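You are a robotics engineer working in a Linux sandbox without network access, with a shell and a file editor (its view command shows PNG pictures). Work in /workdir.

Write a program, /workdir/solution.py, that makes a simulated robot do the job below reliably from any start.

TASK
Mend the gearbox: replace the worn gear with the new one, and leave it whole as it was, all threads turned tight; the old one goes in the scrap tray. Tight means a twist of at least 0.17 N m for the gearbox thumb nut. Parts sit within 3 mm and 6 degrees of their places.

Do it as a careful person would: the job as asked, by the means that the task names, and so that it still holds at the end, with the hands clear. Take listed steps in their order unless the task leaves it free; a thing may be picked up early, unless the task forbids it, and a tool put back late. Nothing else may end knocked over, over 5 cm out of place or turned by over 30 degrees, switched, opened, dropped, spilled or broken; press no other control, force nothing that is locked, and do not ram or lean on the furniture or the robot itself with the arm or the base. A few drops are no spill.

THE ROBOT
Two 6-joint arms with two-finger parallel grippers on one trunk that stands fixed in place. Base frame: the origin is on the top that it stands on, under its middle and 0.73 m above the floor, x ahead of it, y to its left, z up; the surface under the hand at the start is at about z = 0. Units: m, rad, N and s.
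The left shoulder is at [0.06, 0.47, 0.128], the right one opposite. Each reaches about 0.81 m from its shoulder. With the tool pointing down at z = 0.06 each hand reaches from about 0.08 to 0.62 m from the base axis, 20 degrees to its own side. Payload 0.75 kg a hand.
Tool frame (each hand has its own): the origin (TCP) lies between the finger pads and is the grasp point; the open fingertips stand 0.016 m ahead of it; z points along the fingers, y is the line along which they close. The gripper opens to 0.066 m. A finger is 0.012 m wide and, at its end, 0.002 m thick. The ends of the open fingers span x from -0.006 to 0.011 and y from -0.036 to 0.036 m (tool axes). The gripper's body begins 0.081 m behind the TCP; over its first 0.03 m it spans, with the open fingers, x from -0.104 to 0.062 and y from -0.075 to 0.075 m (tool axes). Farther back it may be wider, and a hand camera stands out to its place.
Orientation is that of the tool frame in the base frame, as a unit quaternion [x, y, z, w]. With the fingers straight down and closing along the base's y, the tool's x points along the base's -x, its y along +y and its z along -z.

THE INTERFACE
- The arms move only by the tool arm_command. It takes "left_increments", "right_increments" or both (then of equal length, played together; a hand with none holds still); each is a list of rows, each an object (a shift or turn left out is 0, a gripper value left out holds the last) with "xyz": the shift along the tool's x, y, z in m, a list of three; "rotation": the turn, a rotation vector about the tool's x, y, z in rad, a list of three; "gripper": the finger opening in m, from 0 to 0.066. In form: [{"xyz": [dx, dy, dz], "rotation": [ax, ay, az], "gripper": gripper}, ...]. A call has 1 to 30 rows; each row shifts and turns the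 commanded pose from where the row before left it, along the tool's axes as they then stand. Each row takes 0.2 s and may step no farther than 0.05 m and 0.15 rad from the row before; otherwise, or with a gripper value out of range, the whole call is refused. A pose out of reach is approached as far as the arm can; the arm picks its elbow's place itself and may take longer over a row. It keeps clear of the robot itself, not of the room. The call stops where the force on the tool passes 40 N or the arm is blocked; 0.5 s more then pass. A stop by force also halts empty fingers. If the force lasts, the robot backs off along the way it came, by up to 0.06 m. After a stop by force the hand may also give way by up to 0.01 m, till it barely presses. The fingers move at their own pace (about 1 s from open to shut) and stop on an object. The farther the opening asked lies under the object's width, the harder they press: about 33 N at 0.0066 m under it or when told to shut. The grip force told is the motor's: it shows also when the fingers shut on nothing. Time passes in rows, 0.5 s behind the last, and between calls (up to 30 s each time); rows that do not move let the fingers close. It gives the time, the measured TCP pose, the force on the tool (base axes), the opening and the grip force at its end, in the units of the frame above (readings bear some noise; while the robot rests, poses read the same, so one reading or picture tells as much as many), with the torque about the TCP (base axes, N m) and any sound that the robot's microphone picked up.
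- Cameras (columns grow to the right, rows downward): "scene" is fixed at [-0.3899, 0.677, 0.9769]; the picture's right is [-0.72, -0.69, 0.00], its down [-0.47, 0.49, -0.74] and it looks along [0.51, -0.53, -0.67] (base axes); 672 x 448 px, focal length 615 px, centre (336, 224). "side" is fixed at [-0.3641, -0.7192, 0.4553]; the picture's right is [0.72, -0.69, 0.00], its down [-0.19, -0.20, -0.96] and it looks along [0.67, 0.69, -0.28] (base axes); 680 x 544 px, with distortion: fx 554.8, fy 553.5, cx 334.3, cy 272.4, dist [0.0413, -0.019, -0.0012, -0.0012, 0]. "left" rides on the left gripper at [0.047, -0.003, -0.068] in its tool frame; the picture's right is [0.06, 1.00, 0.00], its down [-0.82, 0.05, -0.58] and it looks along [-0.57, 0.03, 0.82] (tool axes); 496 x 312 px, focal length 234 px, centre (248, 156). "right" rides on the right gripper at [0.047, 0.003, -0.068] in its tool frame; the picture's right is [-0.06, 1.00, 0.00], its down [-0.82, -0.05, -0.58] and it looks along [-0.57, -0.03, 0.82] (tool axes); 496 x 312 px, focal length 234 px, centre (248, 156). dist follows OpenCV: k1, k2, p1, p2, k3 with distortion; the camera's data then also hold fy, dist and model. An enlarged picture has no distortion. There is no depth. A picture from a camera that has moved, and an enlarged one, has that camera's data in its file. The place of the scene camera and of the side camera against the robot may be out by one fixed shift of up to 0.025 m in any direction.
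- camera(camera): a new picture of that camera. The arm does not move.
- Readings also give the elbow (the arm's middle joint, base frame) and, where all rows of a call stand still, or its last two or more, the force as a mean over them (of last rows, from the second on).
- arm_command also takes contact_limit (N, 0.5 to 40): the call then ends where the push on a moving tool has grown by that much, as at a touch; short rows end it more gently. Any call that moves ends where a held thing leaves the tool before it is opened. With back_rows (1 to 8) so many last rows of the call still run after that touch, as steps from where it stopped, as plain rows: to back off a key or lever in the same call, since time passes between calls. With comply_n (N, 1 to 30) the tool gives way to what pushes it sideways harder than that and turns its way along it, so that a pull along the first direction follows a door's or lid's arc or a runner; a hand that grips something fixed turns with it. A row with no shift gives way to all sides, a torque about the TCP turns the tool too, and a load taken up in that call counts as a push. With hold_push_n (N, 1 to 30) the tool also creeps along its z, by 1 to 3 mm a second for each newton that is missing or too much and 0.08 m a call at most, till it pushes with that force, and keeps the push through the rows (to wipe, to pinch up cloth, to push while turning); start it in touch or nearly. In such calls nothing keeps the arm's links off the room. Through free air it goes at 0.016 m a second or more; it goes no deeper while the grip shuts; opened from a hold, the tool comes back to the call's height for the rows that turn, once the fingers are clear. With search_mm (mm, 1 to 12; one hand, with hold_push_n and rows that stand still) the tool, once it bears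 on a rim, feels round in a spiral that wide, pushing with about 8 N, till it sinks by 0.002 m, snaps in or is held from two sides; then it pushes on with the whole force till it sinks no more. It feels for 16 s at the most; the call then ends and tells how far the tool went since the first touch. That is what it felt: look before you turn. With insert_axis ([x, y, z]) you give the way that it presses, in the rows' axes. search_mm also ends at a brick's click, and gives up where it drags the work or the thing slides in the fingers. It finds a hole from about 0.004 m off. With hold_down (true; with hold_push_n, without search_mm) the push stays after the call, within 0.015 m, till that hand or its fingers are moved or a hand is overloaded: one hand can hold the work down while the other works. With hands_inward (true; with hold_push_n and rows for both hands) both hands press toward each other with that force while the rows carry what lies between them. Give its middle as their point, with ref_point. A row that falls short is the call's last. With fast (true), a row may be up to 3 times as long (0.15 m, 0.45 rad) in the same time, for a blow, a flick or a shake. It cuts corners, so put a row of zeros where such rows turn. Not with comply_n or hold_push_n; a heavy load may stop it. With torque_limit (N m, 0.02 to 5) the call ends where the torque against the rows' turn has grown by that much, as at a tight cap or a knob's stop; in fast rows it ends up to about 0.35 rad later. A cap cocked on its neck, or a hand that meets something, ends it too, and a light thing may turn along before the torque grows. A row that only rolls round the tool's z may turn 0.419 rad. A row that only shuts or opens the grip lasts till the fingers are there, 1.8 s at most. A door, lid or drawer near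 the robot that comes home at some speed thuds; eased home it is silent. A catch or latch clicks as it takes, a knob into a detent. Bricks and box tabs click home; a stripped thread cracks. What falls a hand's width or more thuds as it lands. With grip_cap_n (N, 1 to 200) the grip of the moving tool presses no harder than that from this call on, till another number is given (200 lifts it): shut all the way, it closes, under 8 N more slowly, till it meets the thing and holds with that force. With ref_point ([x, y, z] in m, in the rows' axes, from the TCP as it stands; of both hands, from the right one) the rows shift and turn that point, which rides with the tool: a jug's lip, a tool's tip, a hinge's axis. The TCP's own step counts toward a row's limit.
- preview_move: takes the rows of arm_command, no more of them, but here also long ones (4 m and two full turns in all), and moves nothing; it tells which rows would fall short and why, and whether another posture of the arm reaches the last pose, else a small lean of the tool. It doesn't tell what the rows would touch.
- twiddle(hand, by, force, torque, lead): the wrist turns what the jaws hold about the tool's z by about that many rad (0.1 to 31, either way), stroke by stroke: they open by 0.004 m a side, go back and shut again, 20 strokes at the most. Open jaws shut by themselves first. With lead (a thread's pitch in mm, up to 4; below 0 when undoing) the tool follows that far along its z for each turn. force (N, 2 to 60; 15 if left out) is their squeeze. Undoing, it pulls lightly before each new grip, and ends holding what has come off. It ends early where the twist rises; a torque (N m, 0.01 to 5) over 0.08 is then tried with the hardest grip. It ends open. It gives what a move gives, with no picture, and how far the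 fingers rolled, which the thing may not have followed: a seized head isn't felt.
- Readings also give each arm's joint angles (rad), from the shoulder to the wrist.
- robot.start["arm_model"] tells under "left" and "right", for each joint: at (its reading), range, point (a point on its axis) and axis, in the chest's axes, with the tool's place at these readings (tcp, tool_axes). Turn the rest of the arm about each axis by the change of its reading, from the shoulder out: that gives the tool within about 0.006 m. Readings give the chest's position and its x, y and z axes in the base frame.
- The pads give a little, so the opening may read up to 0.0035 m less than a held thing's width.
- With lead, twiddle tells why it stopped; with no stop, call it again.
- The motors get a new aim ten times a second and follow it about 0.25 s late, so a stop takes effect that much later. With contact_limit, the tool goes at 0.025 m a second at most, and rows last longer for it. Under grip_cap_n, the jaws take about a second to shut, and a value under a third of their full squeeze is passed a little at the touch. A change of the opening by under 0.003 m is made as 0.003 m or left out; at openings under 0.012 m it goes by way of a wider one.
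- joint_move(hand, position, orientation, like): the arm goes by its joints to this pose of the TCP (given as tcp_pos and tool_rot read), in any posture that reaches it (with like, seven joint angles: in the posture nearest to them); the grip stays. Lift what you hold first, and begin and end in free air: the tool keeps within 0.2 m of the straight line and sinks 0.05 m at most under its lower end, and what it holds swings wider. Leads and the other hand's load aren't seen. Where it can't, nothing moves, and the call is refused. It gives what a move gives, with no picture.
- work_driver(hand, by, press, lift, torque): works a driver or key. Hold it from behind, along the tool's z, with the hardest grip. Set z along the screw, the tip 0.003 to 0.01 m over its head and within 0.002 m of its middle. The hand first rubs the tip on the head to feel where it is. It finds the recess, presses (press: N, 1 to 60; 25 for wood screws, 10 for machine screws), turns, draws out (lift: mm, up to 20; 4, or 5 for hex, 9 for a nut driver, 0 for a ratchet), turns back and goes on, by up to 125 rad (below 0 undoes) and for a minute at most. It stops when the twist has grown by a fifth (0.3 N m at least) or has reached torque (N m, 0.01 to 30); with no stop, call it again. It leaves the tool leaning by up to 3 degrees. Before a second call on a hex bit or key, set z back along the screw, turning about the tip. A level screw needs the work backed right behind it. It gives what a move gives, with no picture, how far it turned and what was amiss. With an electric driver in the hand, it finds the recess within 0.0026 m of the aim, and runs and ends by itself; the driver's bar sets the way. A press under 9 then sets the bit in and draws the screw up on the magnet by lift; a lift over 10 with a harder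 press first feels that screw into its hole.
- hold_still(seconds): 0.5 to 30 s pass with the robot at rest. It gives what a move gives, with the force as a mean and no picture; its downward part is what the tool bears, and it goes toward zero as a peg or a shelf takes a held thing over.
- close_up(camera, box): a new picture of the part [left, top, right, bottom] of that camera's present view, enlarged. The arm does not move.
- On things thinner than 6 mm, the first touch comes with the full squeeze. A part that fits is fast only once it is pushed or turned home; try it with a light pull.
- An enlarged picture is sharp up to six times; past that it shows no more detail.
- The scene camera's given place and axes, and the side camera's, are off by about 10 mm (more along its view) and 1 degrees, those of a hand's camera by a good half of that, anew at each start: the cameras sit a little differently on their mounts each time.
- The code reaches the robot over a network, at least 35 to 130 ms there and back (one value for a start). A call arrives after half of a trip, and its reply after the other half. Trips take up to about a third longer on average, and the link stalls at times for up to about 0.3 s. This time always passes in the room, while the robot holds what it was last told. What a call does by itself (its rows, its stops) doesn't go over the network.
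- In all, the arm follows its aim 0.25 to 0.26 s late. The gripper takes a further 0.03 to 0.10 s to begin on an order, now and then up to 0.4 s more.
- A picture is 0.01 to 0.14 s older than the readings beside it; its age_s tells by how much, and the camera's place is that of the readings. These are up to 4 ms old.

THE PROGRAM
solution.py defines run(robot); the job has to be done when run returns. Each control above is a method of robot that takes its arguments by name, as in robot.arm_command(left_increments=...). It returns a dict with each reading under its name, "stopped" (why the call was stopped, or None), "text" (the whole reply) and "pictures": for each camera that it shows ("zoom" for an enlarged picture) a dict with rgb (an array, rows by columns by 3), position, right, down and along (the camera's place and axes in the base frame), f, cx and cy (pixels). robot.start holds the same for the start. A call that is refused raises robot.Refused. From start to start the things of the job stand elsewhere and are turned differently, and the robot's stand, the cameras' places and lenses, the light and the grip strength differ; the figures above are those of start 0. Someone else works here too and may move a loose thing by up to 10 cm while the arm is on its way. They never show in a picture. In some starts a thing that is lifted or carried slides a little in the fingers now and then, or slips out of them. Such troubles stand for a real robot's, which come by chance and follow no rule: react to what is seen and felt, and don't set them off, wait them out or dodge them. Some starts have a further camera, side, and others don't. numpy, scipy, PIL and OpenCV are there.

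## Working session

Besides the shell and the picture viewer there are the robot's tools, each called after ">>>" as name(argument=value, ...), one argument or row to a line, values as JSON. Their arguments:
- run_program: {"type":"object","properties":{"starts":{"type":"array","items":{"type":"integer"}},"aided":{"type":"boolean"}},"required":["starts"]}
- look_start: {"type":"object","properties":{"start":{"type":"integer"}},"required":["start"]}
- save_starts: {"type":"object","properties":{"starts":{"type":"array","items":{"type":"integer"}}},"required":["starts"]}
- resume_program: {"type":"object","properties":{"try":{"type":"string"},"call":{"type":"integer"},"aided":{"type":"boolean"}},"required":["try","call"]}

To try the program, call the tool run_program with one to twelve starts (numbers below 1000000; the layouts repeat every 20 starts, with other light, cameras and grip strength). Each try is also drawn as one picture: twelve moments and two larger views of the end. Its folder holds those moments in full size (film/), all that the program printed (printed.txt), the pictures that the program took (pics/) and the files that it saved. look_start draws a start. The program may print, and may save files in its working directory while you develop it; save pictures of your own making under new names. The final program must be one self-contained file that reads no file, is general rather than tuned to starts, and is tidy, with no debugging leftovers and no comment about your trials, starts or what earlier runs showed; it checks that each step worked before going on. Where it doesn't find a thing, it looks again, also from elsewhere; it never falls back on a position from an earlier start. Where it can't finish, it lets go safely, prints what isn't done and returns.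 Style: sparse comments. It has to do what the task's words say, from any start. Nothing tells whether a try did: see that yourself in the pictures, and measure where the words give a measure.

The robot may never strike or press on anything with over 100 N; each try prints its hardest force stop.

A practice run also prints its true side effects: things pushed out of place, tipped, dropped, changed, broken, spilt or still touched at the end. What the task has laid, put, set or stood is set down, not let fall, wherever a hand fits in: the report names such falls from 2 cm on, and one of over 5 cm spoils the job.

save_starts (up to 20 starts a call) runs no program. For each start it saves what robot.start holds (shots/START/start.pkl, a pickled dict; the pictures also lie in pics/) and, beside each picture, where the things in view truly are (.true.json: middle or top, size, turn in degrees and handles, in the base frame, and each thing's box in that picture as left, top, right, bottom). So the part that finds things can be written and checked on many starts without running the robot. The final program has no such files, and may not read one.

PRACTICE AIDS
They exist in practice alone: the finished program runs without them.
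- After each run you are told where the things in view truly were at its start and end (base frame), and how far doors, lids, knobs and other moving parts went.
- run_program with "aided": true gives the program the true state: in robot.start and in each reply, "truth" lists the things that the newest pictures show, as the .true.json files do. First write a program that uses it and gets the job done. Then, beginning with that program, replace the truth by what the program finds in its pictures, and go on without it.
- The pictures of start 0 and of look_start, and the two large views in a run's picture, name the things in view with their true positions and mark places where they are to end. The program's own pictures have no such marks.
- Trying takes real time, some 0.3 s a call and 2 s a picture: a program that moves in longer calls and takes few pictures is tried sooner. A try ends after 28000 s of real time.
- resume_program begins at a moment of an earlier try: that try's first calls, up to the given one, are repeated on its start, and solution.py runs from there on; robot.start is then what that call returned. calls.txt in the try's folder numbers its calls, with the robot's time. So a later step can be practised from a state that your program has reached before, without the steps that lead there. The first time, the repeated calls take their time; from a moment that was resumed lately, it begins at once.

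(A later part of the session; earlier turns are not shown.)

```bash
cd /workdir; cat dev/vis.py
```

```text
import numpy as np
import cv2
from scipy.spatial.transform import Rotation

MM = 1e-3
DEG = np.pi / 180


def pose(p=(0, 0, 0), R=None):
    T = np.eye(4)
    T[:3, 3] = p
    if R is not None:
        T[:3, :3] = R
    return T


def turn(v):
    return Rotation.from_rotvec(v).as_matrix()


def spin(angle):
    return pose(R=turn([0, 0, angle]))


def align(a, b):
    """The least turn that takes direction a to direction b."""
    axis = np.cross(a, b)
    return turn(axis / max(np.linalg.norm(axis), 1e-9) * np.arctan2(np.linalg.norm(axis), np.dot(a, b)))


def tilt(T):
    return np.arccos(np.clip(T[2, 2], -1, 1))


def apart(a, b):
    """Level distance."""
    return np.linalg.norm(np.asarray(a)[..., :2] - np.asarray(b)[..., :2], axis=-1)


def inv(T):
    return pose(-T[:3, :3].T @ T[:3, 3], T[:3, :3].T)


def apply(T, P):
    return np.asarray(P) @ T[:3, :3].T + T[:3, 3]


def step(x):
    return pose(x[:3], turn(x[3:]))


def gap(A, B):
    """The step that leads from pose A to pose B, in A's axes."""
    D = inv(A) @ B
    return np.r_[D[:3, 3], Rotation.from_matrix(D[:3, :3]).as_rotvec()]


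def spread(*sigma):
    """Covariance from mm (three) and degrees (three)."""
    return np.diag((np.array(sigma, float) * ([MM] * 3 + [DEG] * 3)) ** 2)


def moved(cov, T):
    """A step's covariance, told in the frame that stands at T in the old one."""
    R, p = T[:3, :3].T, T[:3, 3]
    A = np.block([[R, R @ np.cross(p, np.eye(3))], [np.zeros((3, 3)), R]])
    return A @ cov @ A.T


def strokes(a, b, pitch):
    """Points and directions along the segments a-b."""
    a, b = np.atleast_2d(a), np.atleast_2d(b)
    length = np.linalg.norm(b - a, axis=1)
    n = np.maximum(1, np.round(length / pitch)).astype(int)
    i = np.repeat(np.arange(len(a)), n)
    t = (np.arange(len(i)) - np.repeat(np.cumsum(n) - n, n) + 0.5) / n[i]
    return np.c_[a[i] + t[:, None] * (b - a)[i], (b - a)[i] / length[i, None]]


def level(xy, z):
    return np.c_[xy, np.full(len(xy), z)]


def circle(r, n, at=(0, 0)):
    a = np.arange(n) * 2 * np.pi / n
    return np.c_[np.cos(a), np.sin(a)] * r + at


class Prism:
    """An upright convex solid. With pitch None it only hides things."""

    def __init__(self, outline, z0, z1, pitch=2 * MM, foot=True):
        self.xy, self.z0, self.z1 = np.array(outline, float), z0, z1
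        self.pitch, self.foot = pitch, foot
        side = np.roll(self.xy, -1, 0) - self.xy
        self.normal = np.c_[side[:, 1], -side[:, 0]] / np.linalg.norm(side, axis=1)[:, None]
        self.offset = (self.normal * self.xy).sum(1)

    def edges(self, eye):
        if self.pitch is None:
            return np.zeros((0, 6))
        a, b = self.xy, np.roll(self.xy, -1, 0)
        front = self.normal @ eye[:2] > self.offset
        sharp = (self.normal * np.roll(self.normal, 1, 0)).sum(1) < 0.5
        up = (front != np.roll(front, 1)) | (front & sharp)
        out = [strokes(level(a, self.z1), level(b, self.z1), self.pitch),
               strokes(level(a[up], self.z0), level(a[up], self.z1), self.pitch)]
        if self.foot:
            out.append(strokes(level(a[front], self.z0), level(b[front], self.z0), self.pitch))
        return np.vstack(out)

    def hides(self, P, eye, margin):
        d = eye - P
        N = np.vstack([level(self.normal, 0), [0, 0, 1], [0, 0, -1]])
        room = np.r_[self.offset, self.z1, -self.z0] + margin - P @ N.T
        rate = d @ N.T
        t = room / np.where(np.abs(rate) < 1e-9, 1e-9, rate)
        enter = np.where(rate < 0, t, 0).max(1)
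        return np.maximum(enter, 0.004) < np.where(rate > -1e-9, t, 1).min(1)

    def distance(self, P):
        beside = (P[..., :2] @ self.normal.T - self.offset).max(-1)
        return np.hypot(np.maximum(beside, 0), np.maximum(np.maximum(P[..., 2] - self.z1, self.z0 - P[..., 2]), 0))


class Ring:
    """A level circle drawn on a surface."""

    def __init__(self, r, z, at=(0, 0), n=20):
        xy = circle(r / np.cos(np.pi / n), n, at)
        self.samples = strokes(level(xy, z), level(np.roll(xy, -1, 0), z), 1.0)

    def edges(self, eye):
        return self.samples

    def hides(self, P, eye, margin):
        return np.zeros(len(P), bool)


class Teeth(Ring):
    """A level toothed outline. A tooth's half widths at root and tip are given as parts of the pitch."""

    def __init__(self, count, z, root, tip, widths=(0.36, 0.13), every=1):
        a = (np.arange(count)[:, None] + [-widths[0], -widths[1], widths[1], widths[0]]).ravel() * 2 * np.pi / count
        P = level(np.c_[np.cos(a), np.sin(a)] * np.tile([root, tip, tip, root], count)[:, None], z)
        self.samples = strokes(P, np.roll(P, -1, 0), 1.0)[::every]


class Placed:
    """Solids that stand at a pose of their own. If not drawn, they only hide things."""

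    def __init__(self, T, solids, drawn=True):
        self.T, self.back, self.solids, self.drawn = T, inv(T), solids, drawn

    def edges(self, eye):
        if not self.drawn:
            return np.zeros((0, 6))
        E = outline(self.solids, apply(self.back, eye))
        return np.c_[apply(self.T, E[:, :3]), E[:, 3:] @ self.T[:3, :3].T]

    def hides(self, P, eye, margin):
        P, eye = apply(self.back, P), apply(self.back, eye)
        return np.any([s.hides(P, eye, margin if self.drawn else 1.5 * MM) for s in self.solids], 0)

    def distance(self, P):
        P = apply(self.back, P)
        return np.min([s.distance(P) for s in self.solids if hasattr(s, "distance")], 0)


def outline(solids, eye):
    """The edge samples of a thing that can be seen from eye."""
    parts = [s.edges(eye) for s in solids]
    E = np.vstack(parts)
    owner = np.repeat(np.arange(len(solids)), [len(p) for p in parts])
    seen = np.ones(len(E), bool)
    for i, s in enumerate(solids):
        seen &= ~(s.hides(E[:, :3], eye, -0.1 * MM) & (owner != i))
    return E[seen]


class View:
    """One picture. cover(P) tells which points (camera frame) other things hide."""

    def __init__(self, picture):
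        self.rgb = picture["rgb"]
        self.f = picture["f"]
        self.centre = np.array([picture["cx"], picture["cy"]]) - 0.5
        self.told = pose(picture["position"], Rotation.from_matrix(
            np.array([picture["right"], picture["down"], picture["along"]]).T).as_matrix())
        self.size = np.array(self.rgb.shape[1::-1])
        self.img = cv2.GaussianBlur(self.rgb.astype(np.float32), (0, 0), 0.7)
        gx = cv2.Sobel(self.img, cv2.CV_32F, 1, 0) / 8
        gy = cv2.Sobel(self.img, cv2.CV_32F, 0, 1) / 8
        xx, yy, xy = (gx * gx).sum(2), (gy * gy).sum(2), (gx * gy).sum(2)
        self.grain = max(float(np.sqrt(np.percentile(xx + yy, 40))), 0.5)
        self.floor = 2 * self.grain + 0.04 * cv2.blur(self.img.mean(2), (7, 7))
        self.field = np.dstack([xx - yy, 2 * xy]) / (xx + yy + 4 * self.floor ** 2)[..., None]
        self.blurred, self.tints = {}, {}

    def project(self, P):
        return P[..., :2] / np.maximum(P[..., 2:], 1e-3) * self.f + self.centre

    def rays(self, uv):
        uv = np.asarray(uv, float)
        return np.concatenate([(uv - self.centre) / self.f, np.ones(uv.shape[:-1] + (1,))], -1)

    def inside(self, uv, border=2):
        return ((uv > border) & (uv < self.size - 1 - border)).all(-1)

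    def sample(self, image, uv):
        flat = uv.reshape(-1, uv.shape[-2], 2).astype(np.float32)
        out = cv2.remap(image, flat, None, cv2.INTER_LINEAR, borderMode=cv2.BORDER_REPLICATE)
        return out.reshape(uv.shape[:-1] + image.shape[2:])

    def draw(self, X, E):
        """Pixel, unit normal and the normal shift per pose step of each edge sample."""
        P, T = apply(X, E[:, :3]), E[:, 3:6] @ X[:3, :3].T
        z = np.maximum(P[:, 2:], 1e-3)
        t = T[:, :2] - P[:, :2] / z * T[:, 2:]
        n = np.c_[-t[:, 1], t[:, 0]] / np.maximum(np.linalg.norm(t, axis=1), 1e-9)[:, None]
        g = np.c_[n, -(n * P[:, :2] / z).sum(1)] * self.f / z @ X[:3, :3]
        return self.project(P), n, np.c_[g, np.cross(E[:, :3], g)]

    def agreement(self, uv, n, blur):
        if blur not in self.blurred:
            self.blurred[blur] = cv2.GaussianBlur(self.field, (0, 0), blur) * np.float32(np.hypot(1, blur / 1.5))
        F = self.sample(self.blurred[blur], uv)
        nx, ny = n[..., 0], n[..., 1]
        return (F[..., 0] * (nx * nx - ny * ny) + F[..., 1] * 2 * nx * ny) * self.inside(uv, 0)

    def tint(self, name):
        """How well each pixel has the named colour, from 0 to 1."""
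        if name not in self.tints:
            r, g, b = np.log(self.img + 8).transpose(2, 0, 1)
            shade = np.log(cv2.blur(self.img[..., 1], (101, 101)) + 8) - g
            grey = np.minimum(0.45 - (r - b), 0.45 - (b - r)) / 0.2
            value = {"blue": (b - r - 0.2) / 0.3, "red": (r - g - 0.5) / 0.3, "yellow": (g - b - 0.7) / 0.3,
                     "brown": 1 - grey, "grey": grey, "white": np.minimum(grey, (0.4 - shade) / 0.3),
                     "dark": (shade - 0.15) / 0.4, "black": np.minimum(grey + 0.5, (shade - 0.15) / 0.4)}[name]
            self.tints[name] = np.clip(value, 0, 1)
        return self.tints[name]

    def candidates(self, uv, n, reach):
        """Offsets along the normals at which edges lie, and how sure each one is."""
        s = np.arange(-reach - 2, reach + 3)
        line = uv[:, None] + s[None, :, None] * n[:, None]
        t = np.c_[n[:, 1], -n[:, 0]][:, None]
        profile = sum(self.sample(self.img, line + k * t) for k in (-1, 0, 1)) / 3
        g = np.linalg.norm(profile[:, 2:] - profile[:, :-2], axis=2) / 2
        a, b, c = g[:, :-2], g[:, 1:-1], g[:, 2:]
        peak = (b >= a) & (b > c) & self.inside(line[:, 2:-2])
        where = s[2:-2] + np.clip(0.5 * (a - c) / np.minimum(a - 2 * b + c, -1e-6), -0.5, 0.5)
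        sure = b ** 2 / (b ** 2 + self.sample(self.floor, line[:, 2:-2]) ** 2 * 2)
        aligned = np.clip(self.agreement(line[:, 2:-2].swapaxes(0, 1), n, 0.7).T * 2, 0, 1)
        return where, peak * sure * aligned


def visible(view, X, shape, cover):
    E = outline(shape, inv(X)[:3, 3])
    P = apply(X, E[:, :3])
    keep = (P[:, 2] > 0.02) & view.inside(view.project(P))
    if cover is not None:
        keep[keep] = ~cover(P[keep])
    return E[keep]


def search(view, X, shape, cov, cover=None, keep=4):
    """Likely poses near X, found by drawing ever narrower random guesses."""
    rng = np.random.default_rng(0)
    E = visible(view, X, shape, cover)
    if len(E) < 10:
        return [X]
    E = E[::max(1, len(E) // 250)]
    uv, n, J = view.draw(X, E)
    root = np.linalg.cholesky(cov)
    width = np.sqrt(((J @ root) ** 2).sum(1).mean())
    pool = rng.normal(size=(4000, 6)) * 1.2
    for k in range(5):
        blur = float(np.clip(np.round(width / 3 / 1.7 ** k), 1, 8))
        x = pool @ root.T
        P = np.einsum("kij,nj->kni", turn(x[:, 3:]), E[:, :3]) + x[:, None, :3]
        score = view.agreement(view.project(apply(X, P)), n, blur).mean(1) - 0.004 * (pool ** 2).sum(1)
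        best = pool[np.argsort(-score)[:40]]
        pool = np.vstack([best, np.repeat(best, 30, 0) + rng.normal(size=(1200, 6)) * 0.3 / 1.5 ** k])
    found = []
    for b in best:
        if all(np.abs(J @ root @ (b - o)).mean() > 1 for o in found):
            found.append(b)
    return [X @ step(root @ b) for b in found[:keep]]


class Fit:
    def __init__(self, X, cov, hits, count):
        self.X, self.cov, self.hits, self.count, self.share = X, cov, hits, count, hits / max(count, 1)


def refine(view, shape, cover, X, prior, cov):
    """Fits a thing's pose in the camera frame to the picture's edges."""
    weight = np.linalg.inv(cov)
    for width in (3, 2, 1.2, 0.8):
        E = visible(view, X, shape, cover)
        if not len(E):
            return Fit(prior, cov, 0, 0)
        uv, n, J = view.draw(X, E)
        D, W = view.candidates(uv, n, int(2.5 * width) + 1)
        x, off = np.zeros(6), gap(X, prior)
        trust = 0.5 / width ** 2
        for _ in range(6):
            p = W * np.exp(-0.5 * ((D - (J @ x)[:, None]) / width) ** 2)
            p /= p.sum(1, keepdims=True) + 0.2
            H = trust * (J * p.sum(1)[:, None]).T @ J + weight
            x = np.linalg.solve(H, trust * J.T @ (p * D).sum(1) + weight @ off)
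        X = X @ step(x)
    hits = (W * np.exp(-0.5 * ((D - (J @ x)[:, None]) / 0.7) ** 2)).max(1).sum()
    return Fit(X, np.linalg.inv(H), hits, len(J))


def locate(view, shape, prior, cov, cover=None, rough=None, twists=(0,)):
    weight = np.linalg.inv(cov)
    guesses = [prior] + search(view, prior, rough or shape, cov, cover)
    fits = [refine(view, shape, cover, X @ spin(a), prior, cov) for X in guesses for a in twists]
    return max(fits, key=lambda f: f.hits - gap(prior, f.X) @ weight @ gap(prior, f.X))


def colouring(view, X, patches):
    """How well the (colour, points, weight) patches of a thing match the picture, for each of many poses."""
    score = 0
    for name, points, weight in patches:
        uv = view.project(points @ X[:, :3, :3].swapaxes(1, 2) + X[:, None, :3, 3])
        score = score + weight * (view.sample(view.tint(name), uv) * view.inside(uv, 0)).mean(1)
    return score


def sweep(view, eye, places, patches, shape=None, blur=1, cover=None, keep=4):
    """Those of many poses at which a thing's colours and upper edges match best, with their scores."""
    X = inv(eye) @ places
    shown = (X[:, 2, 3] > 0.03) & view.inside(view.project(X[:, :3, 3]))
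    if cover is not None:
        shown[shown] = ~cover(X[shown, :3, 3])
    places, X = places[shown], X[shown]
    score = np.zeros(len(X))
    for i in range(0, len(X), 8000):
        Y = X[i:i + 8000]
        score[i:i + 8000] = colouring(view, Y, patches)
        if shape:
            E = outline(shape, np.array([0, 0, 1.0]))
            E = E[::max(1, len(E) // 60)]
            a, b = (view.project(P @ Y[:, :3, :3].swapaxes(1, 2) + Y[:, None, :3, 3])
                    for P in (E[:, :3], E[:, :3] + MM * E[:, 3:]))
            n = (b - a)[..., ::-1] * [-1, 1] / (np.linalg.norm(b - a, axis=2)[..., None] + 1e-9)
            score[i:i + 8000] += 1.5 * view.agreement(a, n, blur).mean(1)
    found = []
    while len(found) < keep and len(score):
        i = np.argmax(score)
        found.append((places[i], score[i]))
        apart = np.linalg.norm(places[:, :3, 3] - places[i, :3, 3], axis=1) > 0.02
        places, score = places[apart], score[apart]
    return found


def scatter(centre, radius, pitch, yaws=(0,)):
    """Upright poses on a level grid round a point."""
    g = np.arange(-radius, radius + pitch / 2, pitch)
    x, y = (a.ravel() for a in np.meshgrid(g, g))
    xy = np.c_[x, y][np.hypot(x, y) <= radius]
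    T = np.repeat([spin(a) for a in yaws], len(xy), 0)
    T[:, :3, 3] = np.tile(level(xy, 0) + centre, (len(yaws), 1))
    return T


FINGER = np.array([[18.87, 17.78, -28], [9.58, 1.46, 14.49], [9.58, -0.08, 14.49],
                   [-0.37, -0.08, 14.49], [-12.19, 2.68, -24]]) * MM


def finger_lines(width):
    return [(FINGER + [0, width / 2, 0]) * [1, side, 1] for side in (-1, 1)]


class Fingers(Ring):
    def __init__(self, width):
        self.samples = np.vstack([strokes(F[:-1], F[1:], 1.2 * MM) for F in finger_lines(width)])


def finger_cover(tool_in_camera, width):
    """Tells which points of the camera frame lie behind a finger or just beside it."""
    scale, half = 200, 260
    mask = np.zeros((2 * half, 2 * half), np.uint8)
    for side, F in zip((-1, 1), finger_lines(width)):
        P = apply(tool_in_camera, F)
        uv = P[:, :2] / P[:, 2:]
        far = uv[4] + 3 * (uv[4] - uv[3])
        shoulder = uv[0] + 0.3 * (uv[0] - uv[1])
        polygon = np.vstack([uv, far, far + [3 * side, 0], shoulder + [3 * side, 0], shoulder])
        cv2.fillPoly(mask, [np.round(polygon * scale + half).astype(np.int32)], 1)
    mask[half + int(0.62 * scale):] = 1
    mask = cv2.dilate(mask, np.ones((5, 5), np.uint8))

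    def cover(P):
        ij = np.clip(np.round(P[:, :2] / P[:, 2:] * scale + half), 0, 2 * half - 1).astype(int)
        return mask[ij[:, 1], ij[:, 0]] > 0
    return cover


def rounded(hx, hy, r, n=4):
    a = np.linspace(0, np.pi / 2, n)
    return np.vstack([np.c_[np.cos(a + k * np.pi / 2), np.sin(a + k * np.pi / 2)] * r + np.array(s) * [hx - r, hy - r]
                      for k, s in enumerate([(1, 1), (-1, 1), (-1, -1), (1, -1)])])


def oblong(x0, x1, y0, y1):
    return [(x0, y0), (x1, y0), (x1, y1), (x0, y1)]
```

```bash
cd /workdir; cat dev/kit.py dev/devlog.py dev/ana.py dev/summ.py dev/mock.py solution.py dev/lib0.py
```

```text
from vis import *
#<
BOARD = 0.009
STUD, SHAFT = 0.088, 0.036
CASE_TOP, POST_TOP, SHAFT_TOP, BRIDGE_TOP, STUD_TOP = 0.0432, 0.073, 0.078, 0.081, 0.088
THREAD, PITCH = 6.05 * MM, 1 * MM


def patch(x0, x1, y0, y1, z, nx=2, ny=4):
    return np.array([(x, y, z) for x in np.linspace(x0, x1, nx) for y in np.linspace(y0, y1, ny)])


def dots(r, z, n=8):
    return level(circle(r, n), z)


CASE = [Prism(oblong(-.0395, .0395, -.1035, .1035), BOARD, CASE_TOP, 3 * MM, foot=False)]
CASE += [Ring(.0026, .0448, (a * .031, b * .095), 8) for a in (-1, 1) for b in (-1, 1)]
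CASE += [Prism(circle(.0069, 32, (0, y)), CASE_TOP, POST_TOP) for y in (-STUD, STUD)]
MOTOR = Placed(pose((0, .066, .027), turn([0, np.pi / 2, 0])), [Prism(circle(.012, 24), .04, .09, foot=False)])
OUTPUT_GEAR = Prism(circle(.027, 16, (0, -SHAFT)), CASE_TOP, .052, None)
CASE_COLOURS = [("blue", patch(-.033, .033, -.095, .095, CASE_TOP, 2, 8), 0.6),
                ("blue", np.vstack([patch(-.039, .039, -.09, .09, .025, 2, 4), patch(-.03, .03, -.103, .103, .025, 3, 2)]), 0.6),
                ("blue", patch(-.004, .004, -.07, .07, BRIDGE_TOP, 2, 4), -0.15),
                ("blue", np.vstack([patch(-.056, .056, -.09, .09, .03, 2, 5), patch(-.03, .03, -.125, .125, .03, 3, 2)]), -0.5),
                ("brown", patch(-.09, .09, -.14, .14, BOARD, 2, 5), 0.2)]
# The gearbox with its shafts and studs, and the leaflet that leans back behind the board.
BULK = [CASE[0], Prism(oblong(-.027, .027, -.065, .075), CASE_TOP, .062), Prism(oblong(-.008, .008, -.1, .1), 0, STUD_TOP),
        MOTOR, Placed(pose((.2, 0, 0), turn([0, 35 * DEG, 0])), [Prism(oblong(0, .05, -.26, .26), 0, .35)])]
BOARD_SPAN = np.array([[-.114, -.2245], [.184, .2245]])
POLE = [Prism(circle(.055, 12), 0, .1), Prism(circle(.03, 12), 0, 1)]


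class Part:
    """A loose thing. Its frame lies in the middle of its underside."""

    def __init__(self, name, solids, colours, seat=None, rise=0.0, grip=0.0, width=0.0, teeth=0, exact=None, rough=None):
        self.name, self.solids, self.colours = name, solids, colours
        self.grip, self.width, self.teeth, self.rise = grip, width, teeth, rise
        self.exact, self.rough = exact or solids, rough or solids
        self.rim = solids[0].xy
        self.radius = np.linalg.norm(self.rim, axis=1).max()
        self.round = np.linalg.norm(self.rim, axis=1).min() > 0.95 * self.radius and len(self.rim) > 16
        self.top = max(s.z1 for s in solids if isinstance(s, Prism))
        self.seat = None if seat is None else pose(seat)
        self.mounted, self.height = seat is not None, 0.0
        self.pose, self.lost = None, False


def wheel(count, z, rest):
    """The tooth count and the exact and the rough look of a gear wheel of module 1 mm."""
    return [count] + [[Teeth(count, z, (count / 2 - 1.3) * MM, (count / 2 + 1.05) * MM, every=k)] + rest for k in (1, 2)]


def nut(y):
    solids = [Prism(circle(.012, 32), .0064, .0164, 1.5 * MM), Prism(circle(.0068, 32), 0, .0064, 1.5 * MM)]
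    colours = [("black", np.vstack([dots(.003, .017, 3), dots(.008, .017)]), 1), ("black", dots(.024, .005, 12), -1)]
    exact = [Prism(circle(.01093, 48), .0158, .017, 1.5 * MM, foot=False), Prism(circle(.0119, 24), .0066, .0158, None)]
    exact += [Teeth(24, z, .01196, .01238, (.27, .11)) for z in (.0066, .0164)]
    return Part("thumb nut", solids, colours, (0, y, BRIDGE_TOP), STUD_TOP - BRIDGE_TOP, .0185, .024, 24, exact)


def bridge():
    solids = [Prism(rounded(.01405, .1, .008), 0, .008, 3 * MM)]
    solids += [Ring(.0033, .008, (0, y), 12) for y in (-STUD, -SHAFT, 0, SHAFT, STUD)]
    colours = [("grey", patch(-.008, .008, -.092, .092, .008, 2, 8), 1), ("grey", patch(-.026, .026, -.09, .09, 0, 2, 6), -0.6),
               ("grey", patch(-.005, .005, -.112, .112, 0, 2, 2), -0.2)]
    return Part("bridge", solids, colours, (0, 0, POST_TOP), STUD_TOP - POST_TOP, .0135, .028)


def middle_gear():
    rest = [Prism(circle(.008, 24), .019, .029), Ring(.0032, .029, n=16)]
    solids = [Prism(circle(.026, 32), .010, .019, 5 * MM), Prism(circle(.01, 16), 0, .010, None)] + rest
    colours = [("red", np.vstack([dots(.013, .019), dots(.022, .019, 12)]), 1), ("red", dots(.038, .012, 12), -1)]
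    return Part("middle gear", solids, colours, (0, 0, CASE_TOP), SHAFT_TOP - CASE_TOP, .035, .016, *wheel(52, .019, rest))


def first_gear(name, colour):
    bore = Ring(.0032, .019, n=16)
    solids = [Prism(circle(.022, 32), 0, .009, 4 * MM), Prism(circle(.010, 20), .009, .019, 3 * MM), bore]
    colours = [(colour, np.vstack([dots(.0065, .019), dots(.017, .009)]), 0.6), ("dark", dots(.001, .019, 3), 0.4),
               ("dark", dots(.0065, .019), -0.4)]
    rest = [Prism(circle(.011, 20), .009, .019, None), bore]
    return Part(name, solids, colours, (0, SHAFT, CASE_TOP), SHAFT_TOP - CASE_TOP, .0255, .019, *wheel(44, .009, rest))


def scrap_tray():
    solids = [Prism(rounded(.0543, .0418, .0094), .002, .0222, 3 * MM)]
    colours = [("yellow", patch(-.047, .047, -.035, .035, .018, 5, 4), 1), ("yellow", patch(-.066, .066, -.04, .04, .015, 2, 3), -0.5),
               ("yellow", patch(-.05, .05, -.054, .054, .015, 4, 2), -0.5)]
    return Part("scrap tray", solids, colours)


def spot_gearbox(view, eye, shape, cover=None):
    """The gearbox's pose from one picture, and how well it fits. Its front faces the robot."""
    places = scatter(np.array([0.3, 0, 0]), 0.42, 0.012, np.arange(-84, 90, 12) * DEG)
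    fits = [locate(view, shape + [MOTOR], inv(eye) @ T, spread(9, 9, 9, 2, 2, 6), cover)
            for T, score in sweep(view, eye, places, CASE_COLOURS, cover=cover, keep=2) if score > 0.35]
    if not fits:
        return None, 0
    best = max(fits, key=lambda f: f.hits)
    T = eye @ best.X
    middle, origin = apply(T, [0, 0, 0.05]), eye[:3, 3]
    middle = origin + (middle - origin) * (origin[2] - 0.05) / (origin[2] - middle[2])
    return pose((middle[0], middle[1], 0)) @ spin(np.arctan2(T[1, 0], T[0, 0])), best.share
"""Dev only: log, overlays, checkpoints."""
import numpy as np, os, pickle, time, cv2
np.set_printoptions(precision=4,suppress=True,linewidth=200)
FILE='log.txt'; COUNT=[0]; U=np.array([1e-3]*3+[np.pi/180]*3); T0=time.time()
def note(*a):
    open(FILE,'a').write(' '.join(str(x) for x in a)+'\n')
def truth_of(job,name):
    return [(o['centre'],o.get('tilt')) for o in getattr(job.robot,'truth',[]) if o['name'].endswith(name) and 'centre' in o]
def show(job,kind,view,fit,prior,part=None,colour=None):
    from vis import visible,gap,apply,inv
    from arm import miss
    arm=job.arm; COUNT[0]+=1
    shape=job.gearbox() if part is None else part.exact
    im=cv2.resize(view.rgb[:,:,::-1],None,fx=1.5,fy=1.5,interpolation=cv2.INTER_CUBIC); im=(255*(im/255.)**.7).astype(np.uint8)
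    for X,c in((prior,(255,0,255)),(fit.X,(0,255,0))):
        E=visible(view,X,shape,arm.cover())
        for u in (view.project(apply(X,E[:,:3]))+.5)*1.5-.5: cv2.circle(im,tuple(np.round(u*8).astype(int)),7 if X is fit.X else 4,c,-1,cv2.LINE_AA,3)
    name='%03d_%s'%(job.robot.n,kind if part is None else part.name.split()[0])
    cv2.putText(im,name+' %.2f'%fit.share,(4,im.shape[0]-8),0,.6,(0,255,255),2)
    os.makedirs('seen',exist_ok=True); cv2.imwrite('seen/%s.jpg'%name,im)
    pickle.dump(dict(n=job.robot.n,kind=kind,part=part and part.name,prior=prior,X=fit.X,eye=arm.eye(),mount=arm.mount,fingers=arm.finger_fit.X,width=arm.width,held=job.held is part,case=job.survey.case,side=arm.side),open('seen/all.pkl','ab'))
    if part is None:
        s=miss(arm.here(),job.survey.case@inv(fit.X)@arm.mount)
        note(' look',name[:3],arm.side[0],arm.clock,'%.2f'%fit.share,int(fit.hits),'surprise',np.round(s/U,1),'at',np.round((inv(job.survey.case)@arm.here())[:3,3]*1e3,1),'G',np.round(miss(np.eye(4),job.survey.case)[[0,1,5]]/U[[0,1,5]],1),'m',np.round(gap(arm.finger_fit.X,arm.mount)/U,1)[[0,1,3,4]])
    else:
        T=arm.eye()@fit.X
        note(' see ',name,arm.side[0],arm.clock,'%.2f'%fit.share,int(fit.hits),'col %.2f'%colour,'moved',np.round(miss(arm.here()@arm.mount.T@np.eye(4) if 0 else inv(arm.mount)@prior,inv(arm.mount)@fit.X)/U,1),'at',np.round(T[:3,3]*1e3,1),'tilt %.1f'%np.degrees(np.arccos(np.clip(T[2,2],-1,1))),truth_of(job,part.name))
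class Rec:
    def __init__(s,robot,base=0):
        s._r=robot; s.start=robot.start; s.Refused=robot.Refused; s.n=base; s._f=open('rec.pkl','wb'); pickle.dump(('start',{},robot.start,None),s._f); s.tag=None; s.truth=robot.start.get('truth') or []
    def __getattr__(s,n):
        if n.startswith('__'): raise AttributeError(n)
        f=getattr(s._r,n)
        def g(**k):
            r=f(**k); s.n+=1; pickle.dump((n,k,r,s.n),s._f); s._f.flush()
            if r.get('truth'): s.truth=r['truth']
            return r
        return g
def checkpoint(job,index,name=''):
    r=job.robot; job.robot=None
    for a in job.arms: a.robot=None
    pickle.dump((job,r.n),open('cp_%s.pkl'%index,'wb'))
    job.robot=r
    for a in job.arms: a.robot=r
    note('=== STEP',index,name,'call',r.n,'clock',max(a.clock for a in job.arms),'real %.0f'%(time.time()-T0))
def restore(robot,path):
    job,n=pickle.load(open(path,'rb'))
    job.robot=Rec(robot,n)
    for a in job.arms: a.robot=job.robot
    return job
import sys,pickle; sys.path.insert(0,'/workdir/dev')
from job import *
def loadall(p):
    out=[]; f=open(p,'rb')
    while True:
        try: out.append(pickle.load(f))
        except EOFError: return out
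def seen(run):
    rec={r[3]:r for r in loadall(f'/workdir/runs/{run}/rec.pkl')}
    S=loadall(f'/workdir/runs/{run}/seen/all.pkl')
    for s in S:
        n=s['n']
        while not (rec[n][2].get('pictures')): n-=1
        p=rec[n][2]['pictures']; s['pic']=p['zoom'] if 'zoom' in p else p[s['side']]; s['truth']=rec[n][2].get('truth'); s['run']=run
    return S,rec
def crop(s,shape=None,X=None,size=600,span=.022,mid=(0,0,.01),gamma=.5,cover=True):
    v=View(s['pic']); X=s['X'] if X is None else X
    c=apply(s['X'],mid); u=v.project(c); k=size/2/(span/c[2]*v.f)
    M=np.array([[k,0,size/2-k*u[0]],[0,k,size/2-k*u[1]]])
    im=cv2.warpAffine(v.rgb[:,:,::-1],M,(size,size),flags=cv2.INTER_CUBIC); im=(255*(im/255.)**gamma).astype(np.uint8)
    if shape:
        E=visible(v,X,shape,finger_cover(s['fingers'],s['width']) if cover else None)
        for p in v.project(apply(X,E[:,:3])): cv2.circle(im,tuple(np.round((M@np.r_[p,1])*8).astype(int)),10,(0,255,0),-1,cv2.LINE_AA,3)
    cv2.putText(im,'%s %d'%(s['run'][:3],s['n']),(4,16),0,.5,(0,255,255),1)
    return im
def sheet(ims,cols,out='/workdir/view/m.png'):
    while len(ims)%cols: ims.append(np.zeros_like(ims[0]))
    cv2.imwrite(out,np.vstack([np.hstack(ims[i:i+cols]) for i in range(0,len(ims),cols)]))
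"""summary of a batch: python3 dev/summ.py 018"""
import sys,glob,re
for d in sorted(glob.glob('/workdir/runs/%s_*'%sys.argv[1])):
    try: L=open(d+'/log.txt').read().split('\n')
    except FileNotFoundError: continue
    steps=[l for l in L if l.startswith('=== STEP')]
    print('##',d.split('/')[-1],' '.join(l.split('clock')[1].split()[0].split('.')[0] for l in steps))
    step=0
    for l in L:
        if l.startswith('=== STEP'): step=l.split()[2]
        if re.match(r'TROUBLE|UNMEAS|HOLD|SEAT|ENTER|PULL|LAY|NUT|SCRAP|TIGHTEN|    STOP',l):
            w=re.sub(r' +',' ',l); n=[float(x) for x in re.findall(r'-?\d+\.?\d*(?:e-?\d+)?',l)]
            odd=True
            if l.startswith('HOLD'): odd=max(map(abs,n[:3]))>1.5 or n[3]>3
            if l.startswith('SEAT'): odd=max(map(abs,n[:3]))>1.5 or n[3]>1.5
            if l.startswith('ENTER'): odd=n[0]>(31 if 'gear' in l else 11 if 'bridge' in l else 6.5)
            if l.startswith('PULL'): odd='None' in l or (n[1]>6)!=(n[2]>7.55)
            if l.startswith('LAY'): odd=abs(n[4])>2.5
            if l.startswith('NUT'): odd='None' in l or (len(n)>1 and abs(n[0]-n[1])>1.2)
            if l.startswith('SCRAP'): odd=max(map(abs,n[:2]))>6
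            if 'STOP' in l: odd='torque' not in l
            if odd: print('  ',step,w[:150])
"""Kinematic stand-in for logic, reach and clearance checks."""
import sys,pickle,json,os; sys.path.insert(0,'/workdir/dev')
import devlog; devlog.show=lambda *a,**k:None; devlog.checkpoint=lambda j,i,n='':devlog.note('=== STEP',n,j.robot.t)
import job as JM, arm as AM
from job import *
class Mock:
    Refused=Exception
    def __init__(s,n):
        s.start=pickle.load(open(f'/workdir/shots/{n}/start.pkl','rb')); s.state={k:v for k,v in s.start.items() if k!='pictures'}; s.t=0; s.pics=0; s.calls=0
        s.C={h:pose(s.start[h+'_tcp_pos'],Rotation.from_quat(s.start[h+'_tool_rot']).as_matrix()) for h in('left','right')}
        s.truth={o['name']:o for o in json.load(open(f'/workdir/shots/{n}/pics/000_scene.true.json'))['things']}
        s.q=None; s.worst=[]; s.nut={}; s.minroom=(1,''); s.far=0
    def arm_command(s,torque_limit=None,**k):
        (key,rows),=k.items(); h=key.split('_')[0]; J=s.job; a=[x for x in J.arms if x.side==h][0]; q=a.q.copy(); stop=None; s.calls+=1
        assert 1<=len(rows)<=30
        for r in rows:
            x=np.r_[r.get('xyz',[0,0,0]),r.get('rotation',[0,0,0])].astype(float)
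            assert np.linalg.norm(x[:3])<=.05 and np.linalg.norm(x[3:])<=(.419 if not x[:5].any() else .15),x
            s.C[h]=s.C[h]@step(x); q0=q; q=a.chain.solve(s.C[h],q); T=a.chain.forward(q)[0]; e=np.abs(miss(T,s.C[h])).max(); s.t+=.2
            if e>2e-3: s.worst.append((round(s.t),round(e,3),np.round(T[:3,3],3)))
            s.far=max(s.far,apart(T[:3,3],a.shoulder))
            if 'gripper' in r:
                w=r['gripper']
                if w==0:
                    p=min((p for p in J.parts if p is not J.tray and not p.lost),key=lambda p:np.linalg.norm(apply(J.where(p),UP*p.grip)-T[:3,3])); w=p.width-.001; s.gripped=p
                else: s.gripped=None
                if len(r)==1: s.t+=.6
                s.state[h+'_width']=w
            p=getattr(s,'gripped',None)
            if p in J.nuts and not x[:5].any() and T[2,3]<.108:
                s.nut[p]=s.nut.get(p,0)+(q[5]-q0[5])/6.283*MM; s.nut[p]=min(s.nut[p],THREAD+1e-5)
                if torque_limit and s.nut[p]<0: stop='torque'; break
            if J.survey.case is not None:
                near=min((p for p in J.parts if not p.lost and p is not J.tray),key=lambda p:np.linalg.norm(J.where(p)[:3,3]-T[:3,3]))
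                if apart(T[:3,3],J.survey.case[:3,3])>.1 or T[2,3]>.125:
                  if not near.mounted or T[2,3]>.125:
                    d=room(J.obstacles(J.held or near,J.tray),apply(T,hand_points(s.state[h+'_width'])))
                    if d<s.minroom[0]: s.minroom=(round(d,4),round(s.t),np.round(T[:3,3],3))
        s.t+=.6
        j=np.zeros(7); j[JOINTS]=q*a.chain.sense
        s.state.update({h+'_tcp_pos':T[:3,3],h+'_tool_rot':Rotation.from_matrix(T[:3,:3]).as_quat(),h+'_joint angles':j,'stopped':stop,'clock':round(s.t,1),h+'_moment':[0,0,-s.nut.get(p,0)/MM*6.283*.5 if p in J.nuts else 0]})
        return dict(s.state)
class MJob(Job):
    def look(s): s.robot.pics+=1
    def see(s,part,guess,cov,view=None):
        s.robot.pics+=view is None and bool(part.teeth or not(s.held is part or part.mounted))
        if part in s.nuts and cov[0,0]<(.5*MM)**2 and cov[2,2]>(2*MM)**2:
            h=s.robot.nut[part]; return s.seat(part,h+(.004 if h>THREAD else 0))
        return guess
    def overview(s): return None
    def find_gearbox(s):
        g=np.array(s.robot.truth['bearing bridge']['centre'])*[1,1,0]; s.survey.case=pose(g)
        next(s.lookouts([g])); s.survey.restart(pose(g)); s.case_lost=False
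    def hunt(s,part):
        if part is s.tray: T=s.survey.case@pose((0,.178,.009))
        else: o=s.robot.truth['new gear']; T=pose(np.array(o['centre'])-[0,0,.0095],turn([o['tilt']*DEG,0,0]))
        next(s.lookouts([T[:3,3]])); part.pose,part.lost=T,False
    def lay(s,T):
        s.robot.laid.append('%s:%s(%d,%d)'%(s.arm.side[0],s.held.name.split()[0],*((inv(s.survey.case)@T)[:2,3]*1e3))); Job.lay(s,T)
AM.PLAY[:]=1e-5
Arm.picture=lambda s:None
if __name__=='__main__':
    os.chdir('/tmp')
    for n in map(int,sys.argv[1:]) if sys.argv[1:] else range(20):
        open('log.txt','w'); r=Mock(n); r.laid=[]; J=r.job=MJob(r); J.work()
        print(n,'t',round(r.t),'calls',r.calls,'pics',r.pics,'far %.3f'%r.far,'room',r.minroom,'short',r.worst[:2],' '.join(r.laid))
import sys
sys.path.insert(0,'/workdir/dev')
from job import *
from devlog import Rec
def run(robot):
    Job(Rec(robot)).work()
import numpy as np, pickle, os
from scipy.spatial.transform import Rotation as Rot
LOG=[]
def log(*a):
    open('log.txt','a').write(' '.join(str(x) for x in a)+'\n')
np.set_printoptions(precision=4,suppress=True,linewidth=200)
def down(yaw):
    return Rot.from_euler('z',yaw,degrees=True).as_matrix()@np.diag([-1.,1,-1])
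class Arm:
    def __init__(s,robot,h):
        s.r=robot; s.h=h; s.upd(robot.start); s.cp=s.p.copy(); s.cR=s.R.copy()
    def upd(s,r):
        s.last=r
        if s.h+'_tcp_pos' in r:
            s.p=np.array(r[s.h+'_tcp_pos']); s.R=Rot.from_quat(r[s.h+'_tool_rot']).as_matrix()
            s.q=np.array(r[s.h+'_joint angles']); s.F=np.array(r[s.h+'_contact_force']); s.M=np.array(r[s.h+'_moment']); s.w=r[s.h+'_width']
    def rows(s,p,R,step=0.03,rstep=0.14,g=None,n=1):
        rv=Rot.from_matrix(s.cR.T@R).as_rotvec(); d=p-s.cp
        n=max(n,int(np.ceil(np.linalg.norm(d)/step)),int(np.ceil(np.linalg.norm(rv)/rstep)))
        out=[]; Rc=s.cR.copy()
        for i in range(n):
            row={'xyz':(Rc.T@d/n).tolist(),'rotation':(rv/n).tolist()}
            if g is not None: row['gripper']=g
            out.append(row); Rc=Rc@Rot.from_rotvec(rv/n).as_matrix()
        s.cp=np.array(p,float); s.cR=R.copy()
        return out
    def cmd(s,rows,**k):
        r=s.r.arm_command(**{s.h+'_increments':rows},**k); s.upd(r); return r
    def go(s,p,R=None,still=0,g=None,step=0.03,n=1,**k):
        rows=s.rows(np.array(p,float),s.cR if R is None else R,g=g,step=step,n=n)+[{}]*still
        for i in range(0,len(rows),30): r=s.cmd(rows[i:i+30],**k)
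        return r
    def st(s,t=''):
        log(t,s.h,'t',s.last.get('clock'),'cmd',s.cp,'err mm',np.round((s.p-s.cp)*1e3,1),'rot',np.round(np.degrees(Rot.from_matrix(s.R@s.cR.T).as_rotvec()),2),'q',s.q,'F',s.F,'M',s.M,'w',s.w,s.last.get('stopped'))

class Rec:
    """Wraps the robot and records every call."""
    def __init__(s,robot):
        s._r=robot; s.start=robot.start; s.Refused=robot.Refused; s.calls=[]; s._f=open('rec.pkl','wb'); pickle.dump(('start',{},robot.start,None),s._f); s.tag=None
    def __getattr__(s,n):
        f=getattr(s._r,n)
        def g(**k):
            r=f(**k); pickle.dump((n,k,r,s.tag),s._f); s._f.flush(); return r
        return g
def load(path):
    out=[]; f=open(path+'/rec.pkl','rb')
    while True:
        try: out.append(pickle.load(f))
        except EOFError: return out
class Kin:
    def __init__(s,m,chest=(0,0,0.128)):
        I=[0,1,3,4,5,6]; s.I=I
        s.q0=np.array(m['at'])[I]; s.pt=np.array(m['point'])[I]+chest; a=np.array(m['axis'])[I]; s.ax=a/np.linalg.norm(a,axis=1)[:,None]
        s.p0=np.array(m['tcp'])+chest; s.R0=Rot.from_matrix(np.array(m['tool_axes']).T).as_matrix()
    def fk(s,q):
        R=np.eye(3); t=np.zeros(3); P=[];A=[]
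        for i in range(6):
            P.append(R@s.pt[i]+t); A.append(R@s.ax[i])
            Ri=Rot.from_rotvec(s.ax[i]*(q[i]-s.q0[i])).as_matrix()
            t=t+R@(s.pt[i]-Ri@s.pt[i]); R=R@Ri
        p=R@s.p0+t; A=np.array(A); J=np.vstack([np.cross(A,p-np.array(P)).T,A.T])
        return p,R@s.R0,J
    def ik(s,p,R,q):
        q=np.array(q,float)
        for i in range(30):
            a,B,J=s.fk(q); e=np.r_[p-a,Rot.from_matrix(R@B.T).as_rotvec()]
            if np.abs(e).max()<1e-7: break
            q+=np.linalg.solve(J,e)
        return q
```

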